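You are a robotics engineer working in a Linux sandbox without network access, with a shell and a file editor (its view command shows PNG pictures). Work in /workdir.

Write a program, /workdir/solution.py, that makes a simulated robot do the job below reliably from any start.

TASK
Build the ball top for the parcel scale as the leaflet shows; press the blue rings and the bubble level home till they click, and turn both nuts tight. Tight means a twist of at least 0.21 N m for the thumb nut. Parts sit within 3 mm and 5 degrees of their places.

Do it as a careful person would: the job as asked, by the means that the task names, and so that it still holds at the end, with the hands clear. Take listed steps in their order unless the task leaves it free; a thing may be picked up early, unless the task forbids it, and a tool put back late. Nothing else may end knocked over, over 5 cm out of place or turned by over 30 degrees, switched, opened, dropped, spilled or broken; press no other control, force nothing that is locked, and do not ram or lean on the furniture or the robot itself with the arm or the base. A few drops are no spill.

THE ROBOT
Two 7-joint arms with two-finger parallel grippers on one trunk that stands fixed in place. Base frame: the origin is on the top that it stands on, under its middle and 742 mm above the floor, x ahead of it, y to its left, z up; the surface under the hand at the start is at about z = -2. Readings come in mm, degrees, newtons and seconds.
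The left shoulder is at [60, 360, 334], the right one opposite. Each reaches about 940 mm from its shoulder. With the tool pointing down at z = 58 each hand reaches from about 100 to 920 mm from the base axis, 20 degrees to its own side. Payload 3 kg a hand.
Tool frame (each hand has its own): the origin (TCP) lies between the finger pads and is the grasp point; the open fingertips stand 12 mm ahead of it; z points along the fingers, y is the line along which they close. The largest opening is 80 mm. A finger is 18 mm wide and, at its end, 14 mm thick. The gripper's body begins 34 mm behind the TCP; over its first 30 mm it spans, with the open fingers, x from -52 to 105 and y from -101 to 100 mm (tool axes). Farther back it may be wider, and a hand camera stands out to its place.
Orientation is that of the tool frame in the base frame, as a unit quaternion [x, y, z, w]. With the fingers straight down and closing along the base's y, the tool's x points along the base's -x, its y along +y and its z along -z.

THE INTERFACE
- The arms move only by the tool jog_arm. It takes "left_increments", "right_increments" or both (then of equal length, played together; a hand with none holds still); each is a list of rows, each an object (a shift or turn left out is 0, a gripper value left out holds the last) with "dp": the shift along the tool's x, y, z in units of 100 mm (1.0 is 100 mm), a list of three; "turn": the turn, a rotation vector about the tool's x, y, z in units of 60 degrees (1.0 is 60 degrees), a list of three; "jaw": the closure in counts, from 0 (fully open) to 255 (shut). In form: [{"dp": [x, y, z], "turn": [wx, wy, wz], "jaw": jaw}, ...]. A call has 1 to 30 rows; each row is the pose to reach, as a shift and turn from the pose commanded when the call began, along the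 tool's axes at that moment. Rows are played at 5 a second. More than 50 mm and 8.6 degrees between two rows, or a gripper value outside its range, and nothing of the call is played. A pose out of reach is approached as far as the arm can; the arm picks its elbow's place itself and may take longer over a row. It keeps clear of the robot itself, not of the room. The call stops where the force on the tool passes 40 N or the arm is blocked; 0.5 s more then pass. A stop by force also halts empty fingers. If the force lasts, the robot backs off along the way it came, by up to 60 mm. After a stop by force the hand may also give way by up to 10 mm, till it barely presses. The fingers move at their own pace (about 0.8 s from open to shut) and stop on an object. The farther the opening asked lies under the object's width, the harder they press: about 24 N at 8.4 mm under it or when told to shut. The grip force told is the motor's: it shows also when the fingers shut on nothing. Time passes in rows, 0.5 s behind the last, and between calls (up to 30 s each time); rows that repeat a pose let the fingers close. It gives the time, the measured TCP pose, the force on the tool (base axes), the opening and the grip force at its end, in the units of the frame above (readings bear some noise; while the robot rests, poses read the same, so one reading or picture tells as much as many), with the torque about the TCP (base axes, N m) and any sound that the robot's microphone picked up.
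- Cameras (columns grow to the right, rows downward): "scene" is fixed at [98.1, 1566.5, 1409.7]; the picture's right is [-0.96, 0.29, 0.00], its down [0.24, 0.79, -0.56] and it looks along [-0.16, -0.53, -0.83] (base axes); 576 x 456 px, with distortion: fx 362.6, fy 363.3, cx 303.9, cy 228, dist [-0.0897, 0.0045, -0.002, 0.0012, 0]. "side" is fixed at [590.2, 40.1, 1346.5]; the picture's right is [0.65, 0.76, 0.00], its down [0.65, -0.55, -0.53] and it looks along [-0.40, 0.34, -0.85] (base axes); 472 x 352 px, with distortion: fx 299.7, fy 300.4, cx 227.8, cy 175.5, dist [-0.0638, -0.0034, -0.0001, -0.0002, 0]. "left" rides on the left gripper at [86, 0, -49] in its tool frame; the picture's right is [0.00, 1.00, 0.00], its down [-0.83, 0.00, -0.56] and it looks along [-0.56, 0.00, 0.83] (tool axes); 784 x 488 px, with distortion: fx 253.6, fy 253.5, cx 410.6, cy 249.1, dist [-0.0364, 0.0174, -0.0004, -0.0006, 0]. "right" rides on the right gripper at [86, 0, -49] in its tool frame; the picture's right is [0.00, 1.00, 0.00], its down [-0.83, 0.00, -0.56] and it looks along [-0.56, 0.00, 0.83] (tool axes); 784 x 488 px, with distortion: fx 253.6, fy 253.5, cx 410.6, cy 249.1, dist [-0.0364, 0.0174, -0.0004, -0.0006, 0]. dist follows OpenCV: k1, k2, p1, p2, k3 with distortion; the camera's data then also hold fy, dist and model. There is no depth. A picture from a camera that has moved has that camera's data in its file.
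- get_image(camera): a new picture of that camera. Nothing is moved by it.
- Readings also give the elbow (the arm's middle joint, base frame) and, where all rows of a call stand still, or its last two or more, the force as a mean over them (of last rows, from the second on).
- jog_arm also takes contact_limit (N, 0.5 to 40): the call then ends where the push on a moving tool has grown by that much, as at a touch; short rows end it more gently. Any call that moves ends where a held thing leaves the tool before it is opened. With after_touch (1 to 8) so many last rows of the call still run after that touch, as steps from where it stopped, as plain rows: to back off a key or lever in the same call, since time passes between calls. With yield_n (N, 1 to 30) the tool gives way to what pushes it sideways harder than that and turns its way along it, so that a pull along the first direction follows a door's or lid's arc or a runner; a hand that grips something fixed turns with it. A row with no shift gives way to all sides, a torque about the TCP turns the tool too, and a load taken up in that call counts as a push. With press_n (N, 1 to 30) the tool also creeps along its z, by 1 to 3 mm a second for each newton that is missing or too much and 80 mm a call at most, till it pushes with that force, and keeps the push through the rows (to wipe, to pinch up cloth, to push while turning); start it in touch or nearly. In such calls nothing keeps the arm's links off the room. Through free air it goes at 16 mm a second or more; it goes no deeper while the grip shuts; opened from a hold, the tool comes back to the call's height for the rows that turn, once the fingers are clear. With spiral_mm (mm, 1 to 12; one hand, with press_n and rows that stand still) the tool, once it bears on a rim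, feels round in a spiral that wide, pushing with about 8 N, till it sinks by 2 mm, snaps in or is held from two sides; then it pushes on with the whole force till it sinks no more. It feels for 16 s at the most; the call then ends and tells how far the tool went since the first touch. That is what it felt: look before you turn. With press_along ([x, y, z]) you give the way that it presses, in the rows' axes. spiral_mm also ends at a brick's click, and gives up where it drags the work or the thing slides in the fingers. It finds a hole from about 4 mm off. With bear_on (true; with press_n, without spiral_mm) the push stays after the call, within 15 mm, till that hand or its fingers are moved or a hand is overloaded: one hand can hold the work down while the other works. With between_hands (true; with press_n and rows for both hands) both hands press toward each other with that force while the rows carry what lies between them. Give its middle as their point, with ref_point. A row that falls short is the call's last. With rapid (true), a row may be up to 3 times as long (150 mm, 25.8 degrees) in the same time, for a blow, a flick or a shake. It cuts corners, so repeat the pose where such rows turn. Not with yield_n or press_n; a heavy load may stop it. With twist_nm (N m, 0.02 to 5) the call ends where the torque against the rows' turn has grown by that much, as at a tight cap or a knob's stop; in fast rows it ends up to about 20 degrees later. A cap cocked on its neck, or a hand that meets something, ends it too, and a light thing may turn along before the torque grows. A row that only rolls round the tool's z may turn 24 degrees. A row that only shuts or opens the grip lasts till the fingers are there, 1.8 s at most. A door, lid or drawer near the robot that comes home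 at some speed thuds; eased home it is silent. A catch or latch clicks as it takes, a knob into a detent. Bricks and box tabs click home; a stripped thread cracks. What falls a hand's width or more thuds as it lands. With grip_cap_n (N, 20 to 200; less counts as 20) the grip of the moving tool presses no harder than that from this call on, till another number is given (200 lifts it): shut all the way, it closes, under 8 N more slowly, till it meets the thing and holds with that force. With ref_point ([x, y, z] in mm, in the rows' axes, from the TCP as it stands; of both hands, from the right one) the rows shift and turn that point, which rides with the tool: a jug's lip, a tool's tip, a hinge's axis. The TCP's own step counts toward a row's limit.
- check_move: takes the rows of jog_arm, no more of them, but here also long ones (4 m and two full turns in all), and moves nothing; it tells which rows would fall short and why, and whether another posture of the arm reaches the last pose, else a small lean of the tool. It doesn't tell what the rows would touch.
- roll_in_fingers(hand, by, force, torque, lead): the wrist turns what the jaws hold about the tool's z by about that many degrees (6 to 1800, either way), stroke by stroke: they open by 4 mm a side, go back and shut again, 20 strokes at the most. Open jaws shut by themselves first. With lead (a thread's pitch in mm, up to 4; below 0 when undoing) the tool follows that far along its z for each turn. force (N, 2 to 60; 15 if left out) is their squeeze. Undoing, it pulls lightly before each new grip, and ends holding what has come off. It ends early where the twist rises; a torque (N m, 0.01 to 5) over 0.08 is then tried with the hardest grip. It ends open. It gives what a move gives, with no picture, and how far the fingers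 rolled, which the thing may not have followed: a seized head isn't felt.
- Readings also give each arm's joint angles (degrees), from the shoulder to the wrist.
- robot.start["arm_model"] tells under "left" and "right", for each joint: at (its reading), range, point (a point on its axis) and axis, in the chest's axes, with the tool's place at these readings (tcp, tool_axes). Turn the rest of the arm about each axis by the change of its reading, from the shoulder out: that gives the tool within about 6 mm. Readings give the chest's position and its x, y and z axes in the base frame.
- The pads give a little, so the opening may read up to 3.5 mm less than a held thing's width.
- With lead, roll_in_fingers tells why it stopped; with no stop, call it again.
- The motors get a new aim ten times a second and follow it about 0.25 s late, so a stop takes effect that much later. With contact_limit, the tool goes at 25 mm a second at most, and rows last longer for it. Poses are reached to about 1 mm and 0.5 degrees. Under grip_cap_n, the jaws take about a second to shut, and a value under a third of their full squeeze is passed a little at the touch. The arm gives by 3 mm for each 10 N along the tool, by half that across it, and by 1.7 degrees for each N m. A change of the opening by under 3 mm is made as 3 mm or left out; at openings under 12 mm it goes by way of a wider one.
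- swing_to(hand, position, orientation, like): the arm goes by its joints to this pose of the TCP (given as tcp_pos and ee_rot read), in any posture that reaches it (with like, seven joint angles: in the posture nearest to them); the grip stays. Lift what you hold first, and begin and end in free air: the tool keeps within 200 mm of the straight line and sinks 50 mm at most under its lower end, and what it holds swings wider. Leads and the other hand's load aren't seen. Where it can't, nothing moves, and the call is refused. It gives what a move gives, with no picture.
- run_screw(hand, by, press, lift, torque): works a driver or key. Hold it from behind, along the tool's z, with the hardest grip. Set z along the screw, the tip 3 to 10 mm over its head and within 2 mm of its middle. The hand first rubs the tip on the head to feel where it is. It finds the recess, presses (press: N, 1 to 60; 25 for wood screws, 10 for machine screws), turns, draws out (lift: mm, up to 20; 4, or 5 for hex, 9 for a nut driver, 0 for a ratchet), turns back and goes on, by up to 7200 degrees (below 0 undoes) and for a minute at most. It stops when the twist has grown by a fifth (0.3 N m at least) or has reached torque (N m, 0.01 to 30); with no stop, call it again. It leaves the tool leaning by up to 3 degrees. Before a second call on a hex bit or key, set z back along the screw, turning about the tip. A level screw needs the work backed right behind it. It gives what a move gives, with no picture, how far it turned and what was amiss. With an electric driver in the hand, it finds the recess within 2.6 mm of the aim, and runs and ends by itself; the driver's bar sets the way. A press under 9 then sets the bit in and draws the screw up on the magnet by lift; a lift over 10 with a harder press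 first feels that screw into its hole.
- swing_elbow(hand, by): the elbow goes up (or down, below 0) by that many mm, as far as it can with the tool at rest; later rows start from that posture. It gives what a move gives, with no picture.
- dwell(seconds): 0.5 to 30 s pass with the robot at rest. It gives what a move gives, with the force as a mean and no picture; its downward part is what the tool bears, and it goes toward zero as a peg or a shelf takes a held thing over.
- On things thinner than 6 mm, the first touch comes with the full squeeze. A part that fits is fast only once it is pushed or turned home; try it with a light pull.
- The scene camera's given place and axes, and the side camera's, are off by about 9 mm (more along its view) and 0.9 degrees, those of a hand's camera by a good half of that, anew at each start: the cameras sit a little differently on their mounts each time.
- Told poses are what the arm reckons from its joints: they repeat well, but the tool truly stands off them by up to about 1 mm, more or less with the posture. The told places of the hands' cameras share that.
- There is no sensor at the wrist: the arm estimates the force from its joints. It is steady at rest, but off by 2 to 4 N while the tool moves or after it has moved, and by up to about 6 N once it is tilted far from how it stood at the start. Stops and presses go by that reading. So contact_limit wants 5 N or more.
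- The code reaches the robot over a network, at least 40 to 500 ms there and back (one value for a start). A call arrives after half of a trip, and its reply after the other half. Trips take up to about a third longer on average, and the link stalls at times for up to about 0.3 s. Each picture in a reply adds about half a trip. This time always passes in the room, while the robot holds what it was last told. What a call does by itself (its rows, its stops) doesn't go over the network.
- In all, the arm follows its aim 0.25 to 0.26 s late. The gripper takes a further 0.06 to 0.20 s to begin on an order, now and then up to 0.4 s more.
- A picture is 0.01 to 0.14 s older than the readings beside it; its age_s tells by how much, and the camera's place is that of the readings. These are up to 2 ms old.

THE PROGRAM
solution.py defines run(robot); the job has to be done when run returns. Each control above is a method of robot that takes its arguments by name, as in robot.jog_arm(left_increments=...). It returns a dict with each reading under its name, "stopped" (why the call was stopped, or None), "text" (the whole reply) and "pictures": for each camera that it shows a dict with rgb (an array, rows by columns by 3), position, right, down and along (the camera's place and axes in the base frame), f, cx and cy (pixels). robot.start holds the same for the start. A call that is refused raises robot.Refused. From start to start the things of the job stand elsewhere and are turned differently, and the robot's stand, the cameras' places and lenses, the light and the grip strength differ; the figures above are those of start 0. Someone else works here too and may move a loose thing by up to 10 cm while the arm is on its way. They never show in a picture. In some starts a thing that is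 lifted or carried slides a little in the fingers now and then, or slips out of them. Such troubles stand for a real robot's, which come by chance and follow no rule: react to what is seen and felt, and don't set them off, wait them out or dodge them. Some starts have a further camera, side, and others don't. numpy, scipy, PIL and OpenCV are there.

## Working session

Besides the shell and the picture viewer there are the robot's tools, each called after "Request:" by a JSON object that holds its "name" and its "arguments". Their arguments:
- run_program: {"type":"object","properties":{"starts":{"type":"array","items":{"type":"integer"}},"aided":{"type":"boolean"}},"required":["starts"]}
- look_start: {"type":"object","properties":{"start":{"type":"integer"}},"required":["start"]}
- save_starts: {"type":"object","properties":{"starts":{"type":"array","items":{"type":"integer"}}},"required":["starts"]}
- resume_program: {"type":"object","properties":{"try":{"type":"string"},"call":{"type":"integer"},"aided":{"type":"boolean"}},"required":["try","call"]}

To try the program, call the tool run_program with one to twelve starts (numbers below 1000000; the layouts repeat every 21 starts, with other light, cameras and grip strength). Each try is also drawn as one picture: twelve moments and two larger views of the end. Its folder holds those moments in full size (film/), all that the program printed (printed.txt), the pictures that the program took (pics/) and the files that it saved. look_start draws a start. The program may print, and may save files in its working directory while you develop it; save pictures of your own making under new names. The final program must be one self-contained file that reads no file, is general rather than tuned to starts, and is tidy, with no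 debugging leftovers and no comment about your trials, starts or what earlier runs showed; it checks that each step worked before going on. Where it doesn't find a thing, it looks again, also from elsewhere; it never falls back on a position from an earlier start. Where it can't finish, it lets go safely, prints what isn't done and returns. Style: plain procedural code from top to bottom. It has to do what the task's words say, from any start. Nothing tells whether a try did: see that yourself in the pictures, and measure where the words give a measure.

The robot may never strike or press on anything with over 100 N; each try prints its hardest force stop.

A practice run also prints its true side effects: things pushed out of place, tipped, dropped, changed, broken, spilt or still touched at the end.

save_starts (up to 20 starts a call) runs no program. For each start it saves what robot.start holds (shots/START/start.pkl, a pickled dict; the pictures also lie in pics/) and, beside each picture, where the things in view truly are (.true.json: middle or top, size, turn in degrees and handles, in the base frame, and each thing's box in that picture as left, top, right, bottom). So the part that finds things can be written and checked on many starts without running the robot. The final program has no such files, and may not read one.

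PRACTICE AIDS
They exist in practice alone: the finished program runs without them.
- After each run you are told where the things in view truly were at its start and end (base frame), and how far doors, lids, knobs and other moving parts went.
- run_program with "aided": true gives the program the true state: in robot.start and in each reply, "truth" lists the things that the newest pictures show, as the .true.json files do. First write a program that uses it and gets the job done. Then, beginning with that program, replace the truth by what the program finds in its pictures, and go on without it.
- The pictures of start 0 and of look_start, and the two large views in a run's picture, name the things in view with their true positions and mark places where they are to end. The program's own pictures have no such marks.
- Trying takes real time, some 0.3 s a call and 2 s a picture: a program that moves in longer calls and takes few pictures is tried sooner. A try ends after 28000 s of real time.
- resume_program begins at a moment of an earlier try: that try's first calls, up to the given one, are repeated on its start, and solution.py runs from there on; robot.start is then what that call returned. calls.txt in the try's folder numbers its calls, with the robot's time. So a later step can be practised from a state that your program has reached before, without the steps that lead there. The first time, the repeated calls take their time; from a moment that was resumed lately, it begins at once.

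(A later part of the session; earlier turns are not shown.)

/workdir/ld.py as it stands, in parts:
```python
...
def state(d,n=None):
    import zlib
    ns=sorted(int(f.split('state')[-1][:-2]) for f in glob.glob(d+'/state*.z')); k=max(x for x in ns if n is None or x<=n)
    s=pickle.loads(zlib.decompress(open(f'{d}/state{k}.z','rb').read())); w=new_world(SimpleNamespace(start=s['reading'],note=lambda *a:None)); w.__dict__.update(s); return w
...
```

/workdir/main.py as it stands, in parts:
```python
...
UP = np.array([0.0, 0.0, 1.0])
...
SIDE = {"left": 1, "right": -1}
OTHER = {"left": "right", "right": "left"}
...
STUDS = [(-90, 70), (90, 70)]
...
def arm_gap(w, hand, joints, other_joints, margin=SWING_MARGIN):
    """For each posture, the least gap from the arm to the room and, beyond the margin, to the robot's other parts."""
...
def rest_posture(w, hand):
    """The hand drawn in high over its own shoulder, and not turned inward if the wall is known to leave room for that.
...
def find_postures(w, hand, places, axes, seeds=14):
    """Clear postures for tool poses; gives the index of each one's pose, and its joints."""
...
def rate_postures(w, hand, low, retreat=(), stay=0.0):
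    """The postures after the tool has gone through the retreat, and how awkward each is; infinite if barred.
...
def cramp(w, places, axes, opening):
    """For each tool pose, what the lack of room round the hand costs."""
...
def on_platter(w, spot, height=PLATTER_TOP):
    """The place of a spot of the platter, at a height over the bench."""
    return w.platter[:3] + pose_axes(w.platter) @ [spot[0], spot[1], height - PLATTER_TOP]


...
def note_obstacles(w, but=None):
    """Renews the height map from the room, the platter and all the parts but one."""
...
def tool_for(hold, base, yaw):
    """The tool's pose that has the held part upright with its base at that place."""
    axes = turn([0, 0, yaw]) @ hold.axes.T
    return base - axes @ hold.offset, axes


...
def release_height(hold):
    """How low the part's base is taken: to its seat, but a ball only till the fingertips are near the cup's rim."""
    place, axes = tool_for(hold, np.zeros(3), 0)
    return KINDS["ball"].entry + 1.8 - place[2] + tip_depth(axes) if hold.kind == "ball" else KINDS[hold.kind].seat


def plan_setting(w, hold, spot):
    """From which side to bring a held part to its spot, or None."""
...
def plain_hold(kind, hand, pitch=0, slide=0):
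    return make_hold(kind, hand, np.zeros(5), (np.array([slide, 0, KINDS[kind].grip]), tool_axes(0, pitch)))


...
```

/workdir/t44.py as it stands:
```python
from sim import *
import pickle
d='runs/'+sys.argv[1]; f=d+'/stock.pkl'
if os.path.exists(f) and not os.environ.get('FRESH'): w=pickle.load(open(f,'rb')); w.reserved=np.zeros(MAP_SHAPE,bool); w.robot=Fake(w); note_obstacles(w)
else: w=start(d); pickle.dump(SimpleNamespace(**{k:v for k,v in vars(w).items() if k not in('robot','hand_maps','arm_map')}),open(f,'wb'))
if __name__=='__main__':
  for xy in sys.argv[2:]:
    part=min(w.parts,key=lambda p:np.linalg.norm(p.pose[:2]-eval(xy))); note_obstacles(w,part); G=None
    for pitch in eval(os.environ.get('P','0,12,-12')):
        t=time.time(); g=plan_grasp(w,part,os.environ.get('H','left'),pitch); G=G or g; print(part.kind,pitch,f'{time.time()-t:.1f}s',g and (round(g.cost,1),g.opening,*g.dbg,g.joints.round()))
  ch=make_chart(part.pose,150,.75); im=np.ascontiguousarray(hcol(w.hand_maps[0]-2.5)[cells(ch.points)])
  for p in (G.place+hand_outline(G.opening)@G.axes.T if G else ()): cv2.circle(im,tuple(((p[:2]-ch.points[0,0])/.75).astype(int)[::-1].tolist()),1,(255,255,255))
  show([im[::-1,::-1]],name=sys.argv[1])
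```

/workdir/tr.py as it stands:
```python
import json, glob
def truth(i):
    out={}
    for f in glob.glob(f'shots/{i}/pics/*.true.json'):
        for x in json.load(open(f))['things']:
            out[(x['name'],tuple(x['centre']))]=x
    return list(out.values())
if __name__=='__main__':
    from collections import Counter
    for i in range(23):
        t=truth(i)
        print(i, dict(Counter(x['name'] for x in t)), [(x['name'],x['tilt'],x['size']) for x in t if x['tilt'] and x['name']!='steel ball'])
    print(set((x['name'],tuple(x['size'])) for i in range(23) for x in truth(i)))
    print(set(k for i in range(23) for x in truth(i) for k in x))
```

```bash
cd /workdir && cat src/60_parts.py; cat log.py; cat sol_dev.py; cat aq.sh; cat sm.py
```

```text
# ---------------------------------------------------------------- finding the parts

def ramp(values, none, full):
    return np.clip((values - none) / (full - none), 0, 1)


def glint_score(views, chart, z):
    """How steadily a small bright glint shows at height z; a ball has one from every side."""
    score, total = 0, 0.05
    for view in views:
        size = 2 * int(2600 / (camera_pose(view)[0][2] - z)) + 3
        grey = np.float32(view.rgb).min(2)
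        glint = cv2.morphologyEx(grey, cv2.MORPH_TOPHAT, np.ones((size, size)))
        glint, weight = flatten(view, chart, z, ramp(glint, 15, 50) * ramp(grey, 120, 170))
        near = cv2.dilate(glint, cv2.getStructuringElement(cv2.MORPH_ELLIPSE, (5, 5)))
        body = band_mean(flatten(view, chart, z, grey)[0], chart, 5, 9)
        alone = ramp(band_mean(glint, chart, 8, 14), 0.35, 0.1) * ramp(body, 175, 150) * ramp(body, 55, 80)
        score, total = score + weight * near * alone, total + weight
    return cv2.GaussianBlur(score / total, (0, 0), 1.2)


def part_score(kind, views, chart, base):
    """For each cell, from 0 to 1, how much it looks as if a round part stood there on that base height."""
    if kind == "ball":
        return np.max([glint_score(views, chart, base + z) for z in (19, 25)], 0)
    colour, edges, _ = blend(views, chart, base + KINDS[kind].height)
    grey = colour.mean(2) + 8
    red, green, blue = np.moveaxis(colour, 2, 0) / grey
    plain = ramp(np.ptp(colour, axis=2) / grey, 0.4, 0.2)
    if kind == "fallen cup":
        busy = band_mean(np.abs(blend(views, chart, base + 28)[1]), chart, 0, 18)
        return 5 * busy * band_mean(plain, chart, 0, 20) ** 3
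    if kind == "ring":
        tint = ramp(blue - red, 0.15, 0.4)
        shape = np.minimum(circle_score(edges, chart, 11.3), circle_score(edges, chart, 20))
        return shape * band_mean(tint, chart, 13, 18) * ramp(band_mean(tint, chart, 0, 5), 1.0, 0.7)
    if kind == "nut":
        face = band_mean(grey, chart, 5, 11)
        dark = ramp(face / band_mean(grey, chart, 18, 23), 1.0, 0.8) * ramp(face, 120, 95)
        even = ramp(band_mean(np.abs(edges), chart, 6.5, 11), 0.58, 0.36)
        holed = ramp(band_mean(grey, chart, 0, 3) / face, 1.15, 1.0)
        return circle_score(edges, chart, 14.3) * dark * even * holed * band_mean(plain, chart, 0, 12)
    if kind == "level":
        tint = ramp(green - blue, 0.1, 0.25) * ramp(green - red, -0.05, 0.02)
        return band_mean(tint, chart, 2, 6) * (1 - band_mean(tint, chart, 11, 16))
    collar = np.minimum(circle_score(edges, chart, 13), circle_score(edges, chart, 16.5))
    flange = circle_score(blend(views, chart, base + 23)[1], chart, 19)
    metal = ramp(band_mean(grey, chart, 13.5, 16) / band_mean(grey, chart, 22, 26), 0.7, 0.9)
    return (collar + np.minimum(collar, flange)) / 1.5 * metal * band_mean(plain, chart, 0, 17) ** 3


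def bar_poses(views, chart, base):
    """The poses of the long orange patches of about the bar's size."""
    colour = blend(views, chart, base + 20)[0]
    red, green, blue = np.moveaxis(colour, 2, 0) / (colour.mean(2) + 8)
    orange = cv2.morphologyEx(np.uint8((red - blue > 0.6) & (green - blue > 0.15)), cv2.MORPH_CLOSE, np.ones((5, 5)))
    for outline in cv2.findContours(orange.T.copy(), cv2.RETR_EXTERNAL, cv2.CHAIN_APPROX_NONE)[0]:
        middle, sides, yaw = cv2.minAreaRect(outline)
        if abs(max(sides) * chart.step - 2 * BAR_HALF) < 45 and 10 < min(sides) * chart.step < 60:
            middle = chart.points[0, 0] + np.array(middle) * chart.step
            yield np.array([*middle, base, yaw + 90 * (sides[0] < sides[1]), 0])


def cup_contour(eye):
    """The edges and flanks of a cup that show from any side, in its own frame."""
    pieces = [circle((0, 0, z), radius) for radius, z in ((15, 0), (19, 20), (19, 23), (16, 32), (12.75, 32))]
    for radius, bottom, top in CUP_STEPS:
        graze = np.degrees(np.arccos(radius / max(np.hypot(*eye[:2]), radius)))
        for flank in turn(np.outer(heading(eye) + np.array([-graze, -30, -10, 10, 30, graze]), UP))[..., 0] * radius:
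            pieces.append(line(flank + bottom * UP, flank + top * UP, (top - bottom) // 2))
    contour = np.vstack(pieces)
    x, y, z = (contour[:, :1] + unit(eye - contour[:, :1]) * np.arange(1, 30)[:, None]).T
    hidden = [(np.hypot(x, y) < radius - 0.1) & (z > bottom) & (z < top) for radius, bottom, top in CUP_STEPS]
    return contour[~np.any(hidden, (0, 1))]


def part_contour(kind, eye):
    """The edges of a part that show from the eye, in the part's own frame."""
    if kind == "fallen cup":
        return placed(cup_contour((eye - FALLEN_CUP[:3]) @ pose_axes(FALLEN_CUP)), FALLEN_CUP)
    if KINDS[kind].length:
        top, foot = (rectangle((BAR_HALF, KINDS[kind].radius), z, (30, 12)) for z in (KINDS[kind].height, 0))
        return np.vstack([top[np.abs(facing(top, eye) - 0.1) > 0.1], foot[facing(foot, eye) > 0.05]]
                         + [circle((x, 0, 26), 3.5, 16) for x in (-BAR_HOLE, BAR_HOLE) if kind == "bar"])
    if kind == "ball":
        sight = unit(eye - 12.5 * UP)
        across = unit(np.cross(sight, [1, 0, 0]))
        return circle((0, 0, 0), 12.55) @ np.array([across, np.cross(sight, across), sight]) + [12.5 * UP, 0 * UP]
    rims = [(circle((0, 0, z), radius, int(8 + 2 * radius)), half) for radius, z, half in KINDS[kind].rims]
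    return np.vstack([rim[half * facing(rim, eye) >= 0.25 * (half > 0)] for rim, half in rims])


def fit_part(kind, views, pose, spread, reaches):
    return fit_pose(views, lambda eye: part_contour(kind, eye), pose, spread, reaches)


def likeliest_shift(kind, views, pose, shifts, spread):
    return best_shift(views, lambda eye: part_contour(kind, eye), pose, shifts, spread)


def footprint(kind, pose, points, margin=0.0):
    """Which of the points on the bench a part covers."""
    local = np.abs((points - pose[:2]) @ turn([0, 0, pose[3]])[:2, :2])
    if KINDS[kind].length:
        return (local < [max(KINDS[kind].length / 2, 24) + margin, KINDS[kind].radius + margin]).all(-1)
    return np.hypot(local[..., 0], local[..., 1]) < KINDS[kind].radius + margin


def ball_rise(views, pose):
    """How far a ball lies over its supposed base, from where the lines of sight through its glint meet."""
    chart, normal, pull = make_chart(pose, 10, 0.5), 0.01 * np.eye(3), np.zeros(3)
    for view in views:
        rgb, weight = flatten(view, chart, pose[2] + GLINT_HEIGHT)
        grey = rgb.min(2).ravel()
        glint = np.average(chart.points.reshape(-1, 2), 0, np.maximum(2 * grey - grey.max() - np.median(grey), 1e-9))
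        sight = unit(camera_pose(view)[0] - pose[:3])
        across = weight.min() * (np.eye(3) - np.outer(sight, sight))
        normal, pull = normal + across, pull + across[:, :2] @ (glint - pose[:2])
    return np.clip(np.linalg.solve(normal, pull)[2], 0, 9)


def sight_of(view, pose):
    """How well a picture shows a place; about 1 from 300 mm above it."""
    return flatten(view, make_chart(pose, 20, 2.5), pose[2], view.clear)[1].mean()


def measure_part(kind, views, pose, score):
    """A part with its pose, from the pictures that show it best; one with a length is scored by how well it fits."""
    near = sorted(views, key=lambda view: -sight_of(view, pose))[:8 if kind == "ball" else 5]
    if kind == "ball":
        pose = likeliest_shift(kind, near, pose + [0, 0, ball_rise(near, pose), 0, 0], shift_grid(6, 6, 0), 5)[0]
    elif kind == "bar":
        shifts = (shift_grid(16, 10, 16, step=2) + 16 * UP) @ pose_axes(pose).T
        tried = [(shape, *likeliest_shift(shape, near, pose + [0, 0, 0, 0, tilt], shifts, 20))
                 for shape in ("bar", "fallen bar") for tilt in range(-18, 19, 6)]
        fits = [(shape, *fit_part(shape, near, guess, (4, 4, 4, 6, 6), (4, 3, 2, 2)))
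                for shape, guess, _ in sorted(tried, key=lambda found: -found[2])[:6]]
        kind, pose, score = max(((shape, *likeliest_shift(shape, near, guess, np.zeros((1, 3)), 1))
                                 for shape, guess, _ in fits), key=lambda found: found[2])
    elif kind == "fallen cup":
        tried = [likeliest_shift(kind, near, pose + [0, 0, 0, yaw, 0], shift_grid(20, 20, 0, step=1), 60)
                 for yaw in range(0, 360, 12)]
        pose, fit = max(tried, key=lambda found: found[1])
        pose, score = fit_part(kind, near, pose, (2, 2, 1, 10, 0.01), (2, 2))[0], 2.3 * fit
    else:
        pose = fit_part(kind, near, pose, (4, 4, 1, 6, 0.01), (3, 2, 2))[0]
    return SimpleNamespace(kind=kind, pose=pose, score=score)


def spot_parts(w, kind, views, chart, base, free, count):
    """The likeliest parts of a kind that lie at a base height on the free cells of a chart."""
    if kind == "bar":
        rough = [(pose, 1) for pose in bar_poses(views, chart, base)]
    else:
        score = part_score(kind, views, chart, base) * free
        if kind == "fallen cup":
            score *= band_mean(free & (w.room[cells(chart.points)] < 3), chart, 0, 22) ** 3
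        places, scores = peaks(score, chart, 1.4 * KINDS[kind].radius, 5 if kind == "fallen cup" else count)
        rough = [(np.array([*place, base, 0, 0]), score) for place, score in zip(places, scores)]
    found = [measure_part(kind, views, pose, score) for pose, score in rough if score > LEAST_SCORE]
    w.robot.note("   spotted", kind, round(base), [(*p[:2].round().tolist(), round(float(s), 2)) for p, s in rough], [(p.kind, p.pose.round().tolist(), round(float(p.score), 2)) for p in found]) if KINDS[kind].length else 0
    return sorted((part for part in found if part.score > LEAST_SCORE), key=lambda part: -part.score)[:count]


def misses(w, part):
    """How often picking up has failed at a part's place."""
    return sum(np.linalg.norm(place - part.pose[:3]) < 8 for place in w.misses)


def missing(w, kind):
    """How many parts of a kind are neither built in nor surely located."""
    sure = [part for part in w.parts if misses(w, part) < 2]
    return max(len(KINDS[kind].spots) - sum(part.kind.endswith(kind) for part in sure + w.built), 0)


def list_parts(w, views, middle, reach):
    """Renews the list of the loose parts round a place: on the bench, and else fallen over or onto the platter."""
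    chart = make_chart(middle, reach + 25, 1.25)
    free = (w.room[cells(chart.points)] < 70) & (np.abs(chart.points - middle[:2]).max(2) < reach)
    for x, y, z, radius in FIXED_SPHERES[FIXED_SPHERES[:, 2] < 50]:
        free &= np.linalg.norm(chart.points - [x, y], axis=2) > radius + 24
    w.parts = [part for part in w.parts
               if np.abs(part.pose[:2] - middle[:2]).max() > reach - KINDS[part.kind].length / 2
               or misses(w, part) > 1 or sum(sight_of(view, part.pose) for view in views) < 1]
    for part in w.parts:
        free &= ~footprint(part.kind, part.pose, chart.points, 8)
    for part in w.built:
        free &= ~footprint(part.kind, seat_pose(w, part.kind, part.spot), chart.points, 12 * (part.kind == "nut"))
    layers = ((0, ~platter_footprint(w, chart.points, 8)), (PLATTER_TOP, platter_footprint(w, chart.points, 0)))
    for base, area in layers:
        for kind in ("bar", "ring", "level", "nut", "cup", "ball", "fallen cup"):
            count = missing(w, kind.split()[-1])
            for part in spot_parts(w, kind, views, chart, w.bench + base, free & area, count) if count else ():
                w.parts.append(part)
                free &= ~footprint(part.kind, part.pose, chart.points, 8)


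def note_obstacles(w, but=None):
    """Renews the height map from the room, the platter and all the parts but one."""
    heights, points = np.maximum(w.room, 2.5), map_points()
    heights[platter_footprint(w, points, 1)] = PLATTER_TOP
    for x, y, length, width, rounding, top in BODY_BLOCKS:
        heights[np.linalg.norm((np.abs(points - [x, y]) - [length, width]).clip(0), axis=2) < rounding] = top - w.bench
    for stud in STUDS:
        heights[np.linalg.norm(points - on_platter(w, stud)[:2], axis=2) < 5] = STUD_TOP
    for part in w.built:
        part.pose = seat_pose(w, part.kind, part.spot)
    for part in w.parts + w.built:
        if part is not but:
            covered = footprint(part.kind, part.pose, points, 1)
            heights[covered] = np.maximum(heights[covered], part.pose[2] - w.bench + KINDS[part.kind].height)
    set_obstacles(w, heights)
"""dev: logging proxy round the robot; saves views with readings"""
import numpy as np, pickle, time
np.set_printoptions(precision=1,suppress=True,linewidth=200)
class Log:
    def __init__(s,robot):
        s._r=robot; s.Refused=robot.Refused; s.start=robot.start
        if 'left_tcp_pos' not in s.start: s.start=robot.dwell(seconds=.5)
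        s.last=s.start; s.f=open('log.txt','w'); s.n=0; s.t0=time.time(); s.meta=[]
    def note(s,*a): print(*a,file=s.f,flush=True)
    def save(s,w):
        import zlib
        d={k:v for k,v in w.__dict__.items() if k not in('robot','hand_maps','arm_map')}; d['reading']={k:v for k,v in w.reading.items() if k!='pictures'}
        open(f'state{s.n}.z','wb').write(zlib.compress(pickle.dumps(d),1)); s.note('saved',s.n)
    def __getattr__(s,name):
        def call(**kw):
            s.n+=1
            h=kw.get('hand') or kw.get('camera') or ('left' if 'left_increments' in kw else 'right')
            try: r=getattr(s._r,name)(**kw)
            except s.Refused as e: s.n-=1; s.note(s.n,name,h,'REFUSED',e,np.array(kw.get('position',0)),np.array(kw.get('like',0))); raise
            if name=='get_image':
                p=r['pictures'][h]
                s.meta.append(dict(n=s.n,hand=h,pic={k:v for k,v in p.items() if k!='rgb'},reading={k:v for k,v in s.last.items() if k.startswith(('left_','right_'))},truth=r.get('truth')))
                pickle.dump(s.meta,open('meta.pkl','wb')); s.note(s.n,'pic',len(s.meta)-1,h)
            elif h+'_tcp_pos' in r:
                s.last=r
                extra=[l.replace('the commanded pose','cp').replace('the force on the tool','F')[:110] for l in r['text'].split('\n') if not l.startswith(('left_','right_','chest','time','head','left joints','right joints','stops so far'))]
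                s.note(s.n,f"{r['time']:.0f}s/{time.time()-s.t0:.0f}",name[:5],h[0],*[f'{k[:5]}={v}' for k,v in kw.items() if isinstance(v,(int,float))],np.array(r[h+'_tcp_pos']),'F',np.array(r[h+'_wrist_force']).round().astype(int),'Mz',r[h+'_moment'][2],'op',r[h+'_opening'],'q',np.round(r[h+'_joint angles']).astype(int),
                       ('dq %.0f'%np.abs(np.array(kw['like'])-r[h+'_joint angles']).max()) if 'like' in kw else '',*extra)
            return r
        return call
def restore(w,f,keep=('reading',)):
    import zlib
    w.__dict__.update({k:v for k,v in pickle.loads(zlib.decompress(open(f,'rb').read())).items() if k not in keep})
import sys,os; sys.path.insert(0,'/workdir')
import main
from log import Log,restore
def run(robot):
    robot=Log(robot)
    if robot.start['time']>5:
        f=open('/workdir/resume.txt').read().strip(); robot.n=int(f.split('state')[-1][:-2])+(robot.start is not robot._r.start)
        main.told_bracket=lambda w,h:None; main.take_stock=lambda w:(restore(w,f),main.note_obstacles(w))
    main.run(robot)
#!/bin/sh
# aq.sh run from to: log with joints
sed -n "/^$2 /,/^$3 /p" runs/$1/log.txt | grep -v "^saved" | sed -e 's/np.[a-z]*64//g' -e 's/ Mz [^ ]*//' -e 's/ [0-9]*s\/[0-9]* / /' -e 's/  */ /g' -e 's/stopped in row \([0-9]*\) ([a-z]* hand):/STOP\1/' -e 's/F changed by as much.*/touch/' -e 's/(the readings are.*//' -e 's/jog_a //' -e 's/\[ /[/g' -e 's/ \]/]/g'| cut -c1-${4:-200}
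"""sm.py NNN... : one-glance summary of runs"""
import sys,glob,re,numpy as np
for a in sys.argv[1:]:
  for d in sorted(glob.glob(f'runs/{a}*')):
    o=[]; st=[]
    for l in open(d+'/log.txt'):
        t=l.split(); n=t[0]
        if n=='STEP': m=re.search(r'\] (\w)\w+ ([\d.]+) (\w+) \S+ pitch (\S+)',l); o.append('|'+t[1][:2]+('R' if m[1]=='r' else '')+(m[4] if m[4]!='0' else '')+('~' if m[3]=='False' else ''))
        elif n=='FAILED': o.append(f' FAIL@{last}')
        elif n=='check': o.append(f'({t[-1]})' if t[-1][-1]!=')' and float(t[-1])<.6 else '')
        elif n=='looked': o.append(' look'+t[1][0])
        elif n=='fingertips': o.append(' tips'+t[1][0])
        elif n=='stroke':
            st.append(int(t[1]))
            if t[2]=='True' or abs(float(t[3]))>.25: o.append(f' {sum(st)}:{t[2][0]}{t[3]}')
        elif n=='held':
            v=np.array(re.findall(r'-?[\d.]+',l)[1:],float)
            if np.abs(v).max()>2: o.append(f' held{v.round().astype(int)}')
        elif n.isdigit():
            last=n
            if 'left the tool' in l: o.append(f' SLIP@{n}')
            if 'thud' in l: o.append(f' THUD@{n}')
            if 'spira=' in l: o.append('s')
            if 'out of reach' in l: o.append(f' SHORT@{n}')
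            if 'passed' in l or 'blocked' in l: o.append(f' HIT@{n}')
        elif n not in('saved','spotted','platter','seen','off','in','base'): o.append(' '+' '.join(t[:3]))
        if n=='STEP': st=[]
    print(d[5:],re.sub(' +',' ',''.join(o)))
```

```bash
cd /workdir && python sm.py 036 | grep -E "start68|start30" | cut -c1-1500; ls runs/036_start68 | head -40; grep -n "STEP\|SHIFT\|FAILED" runs/036_start68/log.txt 2>/dev/null | cut -c1-200 | head -60
```

```text
036_start30  SHIFT [0. 0.]|cu-24|cu-12|cu12|cuR-24|cu60~|cu FAIL@212 looka|cu|baR|ba|ba|ba-12 FAIL@314 looka|ba-12 FAIL@332 looka|ba~ FAIL@350 looka|ba~ FAIL@368 looka|baR12|ba FAIL@419 looka|ba FAIL@437 looka|ba FAIL@455 looka|ba FAIL@473 looka|ba FAIL@491 looka|ba FAIL@509 looka|ba FAIL@527 looka|ba FAIL@545 looka|ba FAIL@563 looka|ba HIT@580 FAIL@581 looka
036_start68  SHIFT [ 50.|ri~ FAIL@81 looka SHIFT [ 50.|le~ SHIFT [ 50.|ri~ SHIFT [ 50.|nu~ SHIFT [ 50. HIT@138 SHIFT [ 50. SHIFT [0. 0.]|cu|cu|cus|cu|cu-12 held[3 0 0 0 0]|ba|ba|ba|ba|ba|ri|riR-12|ri-12|ri-12|ri|le|ba~|baR|nuRs 2100:T-0.15 2130:T-0.27(0.52)|nu~|nu~|nu~|nu~|nu~ looka(0.0) looke|nu~ looka(0.0) looke|nu~ looka(0.0) looke|nu~ looka(0.0) looke|nu~ looka(0.0) looke|nu~
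calls.txt
film
film.png
log.txt
meta.pkl
pics
printed.txt
solution.py
state161.z
state182.z
state206.z
state236.z
state256.z
state282.z
state300.z
state320.z
state342.z
state360.z
state386.z
state406.z
state431.z
state455.z
state483.z
state521.z
state541.z
state578.z
state644.z
state69.z
72:SHIFT [  50. -160.] [('ring', array([383., 120.])), ('level', array([390., 419.])), ('nut', array([365., 201.]))] [752. 140.]
73:STEP ring (-80, 20) [382.6 119.6  -5.2] left 10.4 False 52.0 pitch 0 [  0   0  16   0 200] 0 [np.int64(5), np.int64(5)] [ 0.  0. 80.]
87:FAILED
101:SHIFT [  50. -160.] [('level', array([390., 419.])), ('ring', array([315., 184.])), ('nut', array([366., 202.]))] [750. 139.]
102:STEP level (0, -63) [390.3 418.6  -4.7] left 10.9 False 32.0 pitch 0 [ 0  0 25  0 20] 0 [np.int64(4), np.int64(5)] [ 0.  0. 80.]
117:SHIFT [  50. -160.] [('ring', array([315., 184.])), ('nut', array([366., 202.]))] [750. 139.]
118:STEP ring (-80, 20) [314.5 184.1  -5.2] left 11.9 False 52.0 pitch 0 [ 0  0 16  0 30] 0 [np.int64(5), np.int64(5)] [ 0.  0. 80.]
133:SHIFT [  50. -160.] [('nut', array([366., 202.]))] [750. 139.]
134:STEP nut (-90, 70) [365.6 201.6  -5.4] left 10.3 False 41.0 pitch 0 [  0   0  18   0 340] 0 [np.int64(5), np.int64(5)] [ 0.  0. 80.]
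149:SHIFT [  50. -160.] [] [750. 139.]
162:SHIFT [  50. -150.] [] [726. 131.]
185:SHIFT [0. 0.] [] [162. 162.]
187:STEP cup (-80, 20) [305.9 554.4  -4.9] left 3.0 True 50.0 pitch 0 [ 0  0 38  0 90] 0 [np.int64(5), np.int64(5)] [ 0.  0. 80.]
220:STEP cup (80, 20) [410.8 547.7  -5. ] left 4.8 True 50.0 pitch 0 [  0   0  38   0 250] 0 [np.int64(5), np.int64(5)] [ 0.  0. 80.]
256:STEP cup (0, -8) [567.5 607.4  -5.6] left 2.8 True 50.0 pitch 0 [  0   0  38   0 260] 0 [np.int64(5), np.int64(4)] [ 0.  0. 80.]
298:STEP cup (-80, -52) [210.5 580.8  -4.9] left 4.4 True 50.0 pitch 0 [  0   0  38   0 160] 0 [np.int64(5), np.int64(5)] [ 0.  0. 80.]
331:STEP cup (80, -52) [138.6 522.3  -5.2] left 10.3 True 50.0 pitch -12 [  0   0  39   0 290] 0 [np.int64(5), np.int64(5)] [ 0.  0. 80.]
372:STEP ball (-80, 20) [263.6  61.1  -5.1] left 1.4 True 37.0 pitch 0 [  0   0  18   0 240] 0 [np.int64(4), np.int64(5)] [ 0.  0. 80.]
402:STEP ball (80, 20) [358.1  35.2  -5.1] left 4.1 True 37.0 pitch 0 [  0   0  18   0 240] 0 [np.int64(5), np.int64(5)] [ 0.  0. 80.]
436:STEP ball (0, -8) [469.3 368.5  -1.9] left 4.6 True 37.0 pitch 0 [  0   0  18   0 320] 0 [np.int64(2), np.int64(4)] [ 0.  0. 80.]
470:STEP ball (-80, -52) [436.8 -16.6  -5.1] left 3.3 True 80 pitch 0 [  0   0  18   0 250] 0 [np.int64(3), np.int64(4)] [ 0.  0. 80.]
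500:STEP ball (80, -52) [550.3  62.4  -5.1] left 4.3 True 37.0 pitch 0 [ 0 -1 18  0 36] 0 [np.int64(4), np.int64(3)] [  0.  -0. 160.]
538:STEP ring (-80, 20) [194.9   6.3  -5.1] left 2.5 True 52.0 pitch 0 [  0   0  16   0 330] 0 [np.int64(5), np.int64(5)] [ 0.  0. 80.]
569:STEP ring (80, 20) [169.2 140.1  -5.3] right 8.7 True 52.0 pitch -12 [  0   0  17   0 140] 0 [np.int64(5), np.int64(5)] [ 0.  0. 80.]
605:STEP ring (0, -8) [100.9  66.6  -4.3] left 9.6 True 52.0 pitch -12 [  0   0  17   0 195] 0 [np.int64(4), np.int64(4)] [ 0.  0. 80.]
640:STEP ring (-80, -52) [ 44.8 195.3  -3.7] left 11.9 True 52.0 pitch -12 [  0   0  17   0 110] 0 [np.int64(5), np.int64(5)] [ 0.  0. 80.]
682:STEP ring (80, -52) [638.2  44.3  -5.5] left 24.5 True 80 pitch 0 [  0  10  16   0 132] 0 [np.int64(4), np.int64(1)] [-30.   0. 280.]
731:STEP level (0, -63) [420.4  56.5  -5.1] left 0.5 True 32.0 pitch 0 [  0   0  25   0 300] 0 [np.int64(5), np.int64(5)] [ 0.  0. 80.]
762:STEP bar (0, 70) [471.8 532.7  -7.1] left 14.3 False 32.0 pitch 0 [24  1 22  0  0] 0 [np.int64(5), np.int64(3)] [ 0.  0. 80.]
782:STEP bar (0, 70) [415.9  27.4  -6.4] right 4.8 True 32.0 pitch 0 [ 0  0 22  0  0] 0 [np.int64(3), np.int64(5)] [ 0.  0. 80.]
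813:STEP nut (-90, 70) [494.5  55.   -5.9] right 4.2 True 41.0 pitch 0 [ 0  0 18  0 70] 0 [np.int64(5), np.int64(5)] [ 0.  0. 80.]
899:STEP nut (90, 70) [370.2 606.2  -5.1] left 10.5 False 41.0 pitch 0 [ 0  0 18  0 30] 0 [np.int64(5), np.int64(5)] [ 0.  0. 80.]
919:STEP nut (90, 70) [516.1 600.6  -5.6] left 10.1 False 41.0 pitch 0 [ 0  0 18  0  0] 0 [np.int64(5), np.int64(5)] [ 0.  0. 80.]
934:STEP nut (90, 70) [515.6 601.   -5.6] left 20.1 False 41.0 pitch 0 [ 0  0 18  0  0] 0 [np.int64(5), np.int64(5)] [ 0.  0. 80.]
954:STEP nut (90, 70) [542.5 601.4  -5.6] left 10.2 False 41.0 pitch 0 [ 0  0 18  0  0] 0 [np.int64(4), np.int64(5)] [ 0.  0. 80.]
969:STEP nut (90, 70) [542.4 600.6  -5.6] left 20.3 False 41.0 pitch 0 [ 0  0 18  0  0] 0 [np.int64(4), np.int64(5)] [ 0.  0. 80.]
1045:STEP nut (90, 70) [517.2 600.6  -5.6] left 30.3 False 41.0 pitch 0 [ 0  0 18  0  0] 0 [np.int64(5), np.int64(5)] [ 0.  0. 80.]
1123:STEP nut (90, 70) [515.9 601.9  -5.4] left 40.2 False 41.0 pitch 0 [ 0  0 18  0  0] 0 [np.int64(5), np.int64(5)] [ 0.  0. 80.]
1200:STEP nut (90, 70) [515.7 601.4  -5.3] left 50.2 False 41.0 pitch 0 [ 0  0 18  0  0] 0 [np.int64(5), np.int64(5)] [ 0.  0. 80.]
1277:STEP nut (90, 70) [541.8 602.   -5.5] left 30.3 False 41.0 pitch 0 [ 0  0 18  0  0] 0 [np.int64(4), np.int64(5)] [ 0.  0. 80.]
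1354:STEP nut (90, 70) [515.7 601.1  -5.4] left 60.2 False 41.0 pitch 0 [ 0  0 18  0  0] 0 [np.int64(5), np.int64(5)] [ 0.  0. 80.]
```

```bash
cd /workdir && sh aq.sh 036_start68 130 162 230; cat t52.py; cat t57.py
```

```text
130 l [370.2 606.8 11.8] F [0 2 2] op 37.4 q [-38 22 0 153 2 4 50] 
131 l [369.7 606.9 93.8] F [0 2 -1] op 37.4 q [-36 5 -2 157 1 18 51] 
SHIFT [50. -160.] [] [750. 139.]
132 l [369.7 607. 93.4] F [0 2 -1] op 76.4 q [-36 5 -2 157 1 18 50] 
133 swing l [302.3 342.7 94.4] F [-3 2 -1] op 76.4 q [-74 -33 84 166 55 60 -14] dq 3
134 pic 36 left
 platter 0.99 [-0.7 -1.7 -0.9 0.1]
135 l [301.6 341. 44.3] F [0 0 0] op 76.4 q [-95 -30 108 163 62 50 -18] 
136 l conta=10 [300.6 340.5 24.4] F [-2 2 -1] op 76.4 q [-101 -33 117 162 67 50 -21] 
137 l [301.8 340.8 24.9] F [2 3 -1] op 67.9 q [-101 -33 116 162 68 50 -21] 
138 l [304.8 330.8 25.8] F [1 -3 0] op 67.3 q [-98 -33 116 162 67 49 -18] STOP4 F passed its limit at 40 N 
139 l [304.8 330.8 25.8] F [-2 2 0] op 77.2 q [-98 -33 116 162 67 49 -18] 
140 l [304.2 332.9 105.4] F [-1 0 0] op 77.2 q [-66 -33 79 166 52 60 -9] 
141 pic 37 left
 platter 1.0 [-0.9 0.3 -0. -0.1]
SHIFT [50. -150.] [] [726. 131.]
142 swing l [274.7 360.1 672.5] F [-1 2 0] op 77.2 q [0 -45 0 105 0 120 0] dq 0
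143 r [274.2 -360.2 672.2] F [-3 -1 0] op 80.0 q [0 -45 0 105 0 120 0] 
144 swing r [474.3 -56.9 592.9] F [-2 1 -1] op 80.0 q [32 -3 4 82 -1 102 -10] dq 4
145 swing r [274.6 319.5 267.7] F [-4 0 1] op 80.0 q [74 36 -2 75 -1 73 -21] dq 2
146 pic 38 right
147 swing r [317. 302.3 200.5] F [-3 0 -1] op 80.0 q [64 33 4 92 8 49 -62] dq 3
148 pic 39 right
149 swing r [291.2 291.5 200.4] F [-1 -1 0] op 80.0 q [62 29 8 100 3 43 -36] dq 1
150 pic 40 right
151 r [290.4 290.7 200.5] F [-2 0 0] op 77.0 q [62 29 8 101 3 42 -36] 
152 swing r [297.6 320.7 184.5] F [-2 0 -2] op 77.0 q [63 40 8 82 2 59 2] dq 0
153 swing r [302.6 330.6 93.7] F [-1 -1 -2] op 77.0 q [64 56 8 66 1 67 39] dq 1
154 pic 41 right
 platter 0.93 [1. 0.9 1.2 -0.]
155 r [303.9 332.3 45.7] F [-3 -1 0] op 77.0 q [64 62 8 63 1 65 38] 
156 r conta=10 [304. 332.2 25.5] F [-2 2 -2] op 77.0 q [64 64 8 62 1 64 38] 
157 r [304.8 331.5 25.4] F [-2 -6 1] op 65.8 q [64 64 8 62 1 64 38] 
158 r [349.3 189. 27.5] F [-7 14 0] op 65.7 q [54 43 8 101 2 45 28] 
159 r [349.5 188.6 27.4] F [-1 0 -1] op 77.4 q [54 43 8 101 2 45 28] 
160 r [353.8 182. 105.4] F [-3 -1 -2] op 77.4 q [53 34 8 103 2 54 28] 
161 pic 42 right
 platter 0.96 [-0.7 -1.5 0.4 1.3]
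SHIFT [0. 0.] [] [162. 162.]
STEP cup (-80, 20) [305.9 554.4 -4.9] left 3.0 True 50.0 pitch 0 [0 0 38 0 90] 0 [(5), (5)] [0. 0. 80.]
162 swing r [500. -96.4 500.9] F [-2 0 -1] op 77.4 q [33 -5 -2 98 0 92 15] dq 6
import sys
from t44 import *
print(w.platter,w.main)
w.built=[SimpleNamespace(kind=k,spot=s) for k in KINDS for s in KINDS[k].spots if k!='nut']; w.parts=[]; note_obstacles(w)
for spot in STUDS:
  for hand in SIDE:
    p=plan_setting(w,plain_hold('nut',hand),spot)
    if not p: print(spot,hand,None); continue
    print(spot,hand,p.place.round(),round(p.cost,1),p.joints.round())
    out=[]
    for way in(-1,1):
      q=solve_joints(hand,p.joints,p.place,p.axes,10)[0]; row=[]
      for a in range(0,200,10):
        r=p.axes@turn([0,0,way*a]); q,ok=solve_joints(hand,q,p.place,r,4)
        row.append(f"{a*way}:{int(ok[0])},{arm_gap(w,hand,q,rest_posture(w,OTHER[hand]),JOG_MARGIN)[0]:.0f},{hand_room(w,p.place[None],r[None],hand_outline(NUT_OPENING)[FINGER_POINTS:])[0]}")
      print(' '.join(row),q.round())
import sys
from t44 import *
print(w.platter,[(p.kind,p.pose[:2].round().astype(int).tolist()) for p in w.parts])
for spot in CUP_HOLES:
    print(on_platter(w,spot).round(),[(h[0],pi,round(p.cost,1),p.joints.round().astype(int).tolist()) for h in SIDE for pi in (0,-12,-24) for p in [plan_setting(w,plain_hold('cup',h,pi),spot)] if p])
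show([roomim(w,w.hand_maps[0]-2.5,step=2,u=(-300,520),v=700)])
```

View /workdir/runs/036_start68/film.png

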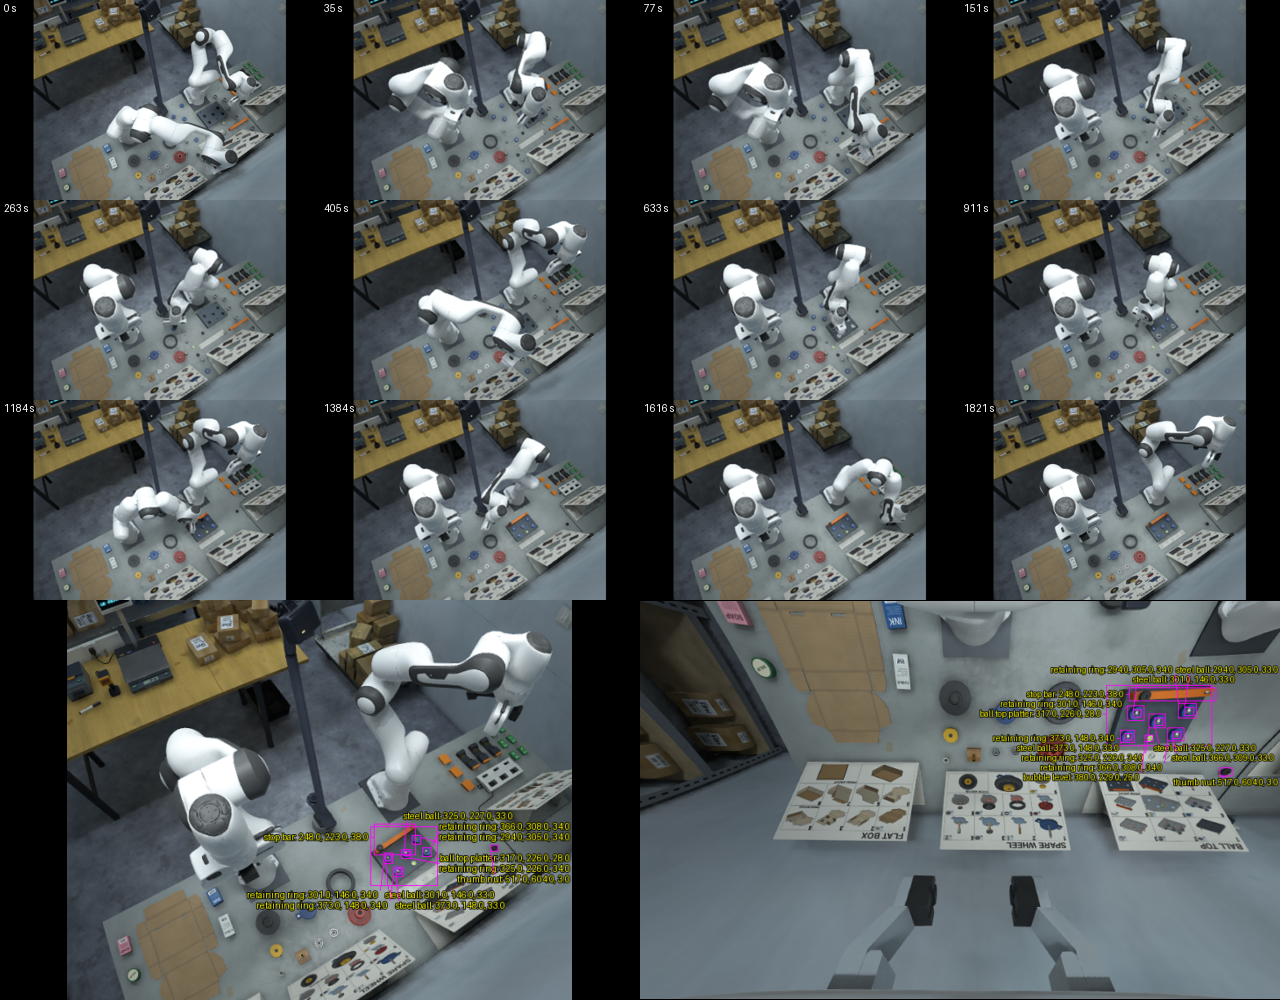

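```bash
cd /workdir && cat t44.py; cat ld.py | head -60
```

```text
from sim import *
import pickle
d='runs/'+sys.argv[1]; f=d+'/stock.pkl'
if os.path.exists(f) and not os.environ.get('FRESH'): w=pickle.load(open(f,'rb')); w.reserved=np.zeros(MAP_SHAPE,bool); w.robot=Fake(w); note_obstacles(w)
else: w=start(d); pickle.dump(SimpleNamespace(**{k:v for k,v in vars(w).items() if k not in('robot','hand_maps','arm_map')}),open(f,'wb'))
if __name__=='__main__':
  for xy in sys.argv[2:]:
    part=min(w.parts,key=lambda p:np.linalg.norm(p.pose[:2]-eval(xy))); note_obstacles(w,part); G=None
    for pitch in eval(os.environ.get('P','0,12,-12')):
        t=time.time(); g=plan_grasp(w,part,os.environ.get('H','left'),pitch); G=G or g; print(part.kind,pitch,f'{time.time()-t:.1f}s',g and (round(g.cost,1),g.opening,*g.dbg,g.joints.round()))
  ch=make_chart(part.pose,150,.75); im=np.ascontiguousarray(hcol(w.hand_maps[0]-2.5)[cells(ch.points)])
  for p in (G.place+hand_outline(G.opening)@G.axes.T if G else ()): cv2.circle(im,tuple(((p[:2]-ch.points[0,0])/.75).astype(int)[::-1].tolist()),1,(255,255,255))
  show([im[::-1,::-1]],name=sys.argv[1])
"""dev: load a run's views"""
import pickle,glob,cv2,numpy as np,time,sys
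from main import *
from tr import truth
import main
_s=pickle.load(open('/workdir/shots/0/start.pkl','rb')); _b={h:told_bracket(SimpleNamespace(reading=_s),h) for h in SIDE}; _tb=main.told_bracket
main.told_bracket=lambda w,h: _tb(w,h) if h in (w.reading.get('pictures') or {}) else _b[h]
np.set_printoptions(precision=2,suppress=True,linewidth=170)
def load(d,count=None):
    meta=pickle.load(open(d+'/meta.pkl','rb'))[:count]
    f=sorted(glob.glob(d+'/pics/*left.png')+glob.glob(d+'/pics/*right.png'),key=lambda s:int(s.split('/')[-1].split('_')[0])); f=[x for x in f if '/000_' not in x]
    w=new_world(SimpleNamespace(start=meta[0]['reading'])); views=[]
    for m,x in zip(meta,f):
        w.reading=m['reading']; h=m['hand']
        v=make_view(w,h,dict(m['pic'],rgb=cv2.imread(x)[:,:,::-1])); v.meta=m; v.file=x; views.append(v)
    return w,views
def show(ims,cols=1,name='a',sc=1):
    ims=[np.clip(i,0,255).astype(np.uint8) for i in ims]; ims=[np.dstack([i]*3) if i.ndim==2 else i for i in ims]
    ims+=[ims[0]*0]*(-len(ims)%cols)
    im=np.vstack([np.hstack(ims[i:i+cols]) for i in range(0,len(ims),cols)])[:,:,::-1]
    cv2.imwrite(f'v/{name}.png',cv2.resize(im,None,fx=sc,fy=sc,interpolation=cv2.INTER_AREA if sc<1 else cv2.INTER_CUBIC))
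def ready(d):
    w,V=load(d)
    for v in V:
        w.platter=spot_platter(w,v)
        if w.platter is not None: break
    w.platter=fit_platter(w,V,w.platter,(20,20,20,20,.001),calibrate=True)[0]; w.bench=w.platter[2]-30
    return w,V
def hcol(H): return cv2.applyColorMap(np.clip(np.sqrt(np.maximum(H,0))*13,0,255).astype(np.uint8),cv2.COLORMAP_TURBO)[...,::-1]*(H>0)[...,None]
def roomim(w,H=None,step=2,u=(-300,520),v=750):
    H=w.room if H is None else H
    U,Vv=np.meshgrid(np.arange(u[1],u[0],-step),np.arange(v,-v,-step),indexing='ij')
    P=w.platter[:2]+np.stack([U,Vv],-1)@turn([0,0,w.ahead])[:2,:2].T
    im=hcol(H)
    if 0:
        L=np.zeros(MAP_SHAPE,bool); L[cells(w.dbg[1])]=1; im[L&(H<=0)]=70
    return np.ascontiguousarray(im[cells(P)])
def world(d,fresh=False):
    "the state after the survey, cached"
    import os
    w,V=load(d,34); n=[i for i,v in enumerate(V) if camera_pose(v)[0][2]<300]; V=V[:n[0]] if n else V; w.reading=V[-1].meta["reading"]
    hi=[v for v in V if camera_pose(v)[0][2]>450]; low=[v for v in V if camera_pose(v)[0][2]<=450]; f=d+'/world.pkl'
    if os.path.exists(f) and not fresh:
        s=pickle.load(open(f,'rb')); w.mount['left'][:]=s.pop('m'); w.__dict__.update(s)
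        for v in V: mask_robot(v); mask_tall_things(w,v)
    else:
        measure_mount(V[:1])
        for v in V:
            w.platter=spot_platter(w,v)
            if w.platter is not None: break
        w.ahead=(w.platter[3]+60)%90-60; w.main='left'
        w.platter=fit_platter(w,hi,w.platter,(20,20,20,20,.001),calibrate=True)[0]; print(d,'high',w.platter,w.mount['left'])
        measure_room(w,V); print('    all',w.platter,w.mount['left'],'tall',w.tall.max())
        pickle.dump(dict(m=w.mount['left'],**{k:getattr(w,k) for k in 'platter ahead main bench room tall wall'.split()}),open(f,'wb'))
    return w,low,hi
def state(d,n=None):
    import zlib
    ns=sorted(int(f.split('state')[-1][:-2]) for f in glob.glob(d+'/state*.z')); k=max(x for x in ns if n is None or x<=n)
    s=pickle.loads(zlib.decompress(open(f'{d}/state{k}.z','rb').read())); w=new_world(SimpleNamespace(start=s['reading'],note=lambda *a:None)); w.__dict__.update(s); return w
_meta={}
```

```bash
cd /workdir && cat > t63.py <<'E'
from ld import *
w=state('runs/036_start68',644); note_obstacles(w); print(w.platter,w.main,[(p.kind,p.pose) for p in w.parts])
w.dead_ends={h:[] for h in SIDE}
spot=STUDS[1]; print(on_platter(w,spot))
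for hand in SIDE:
    hold=plain_hold('nut',hand)
    yaws=np.arange(0,360,10); base=on_platter(w,spot,release_height(hold))
    places,axes=map(np.array,zip(*(tool_for(hold,base,w.platter[3]+y) for y in yaws)))
    print(hand,cramp(w,places,axes,37).round())
    idx,low=find_postures(w,hand,places,axes); print(len(idx),rest_posture(w,OTHER[hand]))
    if len(idx):
        hi,c=rate_postures(w,hand,low,np.linspace(0,61*UP,4)[1:],2); print(np.sort(c)[:5]); print(low[:5].round(),arm_gap(w,hand,hi,rest_posture(w,OTHER[hand])).round())
    print(plan_setting(w,hold,spot))
E
python t63.py; sh aq.sh 036_start68 644 662 200
```

```text
[316.38 225.78  24.41  92.39  -0.  ] left [('nut', array([370.22, 606.15,  -5.12,  89.84,   0.  ]))]
[242.69 312.78  24.41]
left [125. 109.   1.   0.   0.   0.   0.   0.   0.   0.   0.   0.   0.   2. 115. 128. 129. 130. 125. 109.   1.   0.   3. 128. 148. 150. 151. 144. 118.   1.   0.   2. 115.
 128. 129. 130.]
25 [  0. -45.   0. 105.   0. 120.   0.]
[inf inf inf inf inf]
[[ -16.    8.   42.  164.  151.  -11.  -33.]
 [ -17.    8.   43.  164.  150.  -11.  -22.]
 [ -17.    8.   43.  164.  150.  -11.   -2.]
 [ -16.    8.   42.  164.  151.  -11.   17.]
 [  45.    8.  -42.  164. -151.  -11.  -53.]] [22. 16. 10. 10. 25. 21. 24. 11. 11. 24. 24. 24. 24.  4. 24. 24. 12. 18.  7.  1.  4.  5. 18. 23. 23.]
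None
right [125. 109.   1.   0.   0.   0.   0.   0.   0.   0.   0.   0.   0.   2. 115. 128. 129. 130. 125. 109.   1.   0.   3. 128. 148. 150. 151. 144. 118.   1.   0.   2. 115.
 128. 129. 130.]
0 [ -0.03 -45.     0.   105.     0.   120.     0.  ]
None
644 pic 115 right
 platter 0.76 [-1.2 -1.4 -1.1 0.2]
 check nut (-90, 70) 0.52
STEP nut (90, 70) [370.2 606.2 -5.1] left 10.5 False 41.0 pitch 0 [0 0 18 0 30] 0 [(5), (5)] [0. 0. 80.]
645 swing r [440.1 -61.4 463.6] F [-3 0 -1] op 38.4 q [50 -13 -16 113 10 82 -10] dq 2
646 swing r [274. -360.1 672.8] F [-2 0 -3] op 38.4 q [0 -45 0 105 0 120 0] dq 0
647 l [274.3 360.1 672.1] F [-2 3 1] op 40.7 q [0 -45 0 105 0 120 0] 
648 swing l [419.6 421. 550.1] F [-1 1 0] op 40.7 q [-10 -32 0 118 0 95 20] dq 0
649 swing l [481.2 507.1 390.9] F [0 2 -1] op 40.7 q [-18 -20 -1 131 0 69 41] dq 1
650 swing l [457.4 579. 228.1] F [0 2 -1] op 40.7 q [-25 -7 -4 144 -1 43 62] dq 4
651 swing l [369.9 606.4 93.1] F [1 2 -1] op 40.7 q [-39 6 1 157 0 18 82] dq 1
652 pic 116 left
 seen again nut 0.67 0.78 [-0.1 -0.2 -0.]
653 l [370.4 606. 46.4] F [-1 0 0] op 40.7 q [-39 15 0 155 0 10 82] 
654 l [369.5 606.1 38.9] F [-1 1 0] op 40.7 q [-39 16 0 155 0 9 81] 
655 l conta=6 [369.8 606.1 12.4] F [-2 2 1] op 40.7 q [-39 22 0 153 0 5 81] 
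656 l [369.8 606.1 12.5] F [-2 2 1] op 27.6 q [-39 22 0 153 0 5 81] 
657 l [369. 605.9 92.6] F [-2 3 0] op 27.6 q [-38 5 -1 157 0 18 81] 
658 swing l [516.1 600.9 93.4] F [-1 2 1] op 27.6 q [-29 19 1 134 -1 27 63] dq 2
659 l [515.9 601. 27.7] F [-2 3 -1] op 27.6 q [-29 29 1 132 -1 19 63] 
660 l conta=6 [516.1 600.8 12.3] F [0 2 2] op 27.6 q [-28 31 0 131 -1 17 63] STOP9 touch
661 l [516.1 600.8 12.2] F [0 2 2] op 37.4 q [-28 31 0 131 -1 17 63] 
662 l [515.7 600.9 92.8] F [0 2 -1] op 37.4 q [-28 19 0 134 0 27 63] 
```

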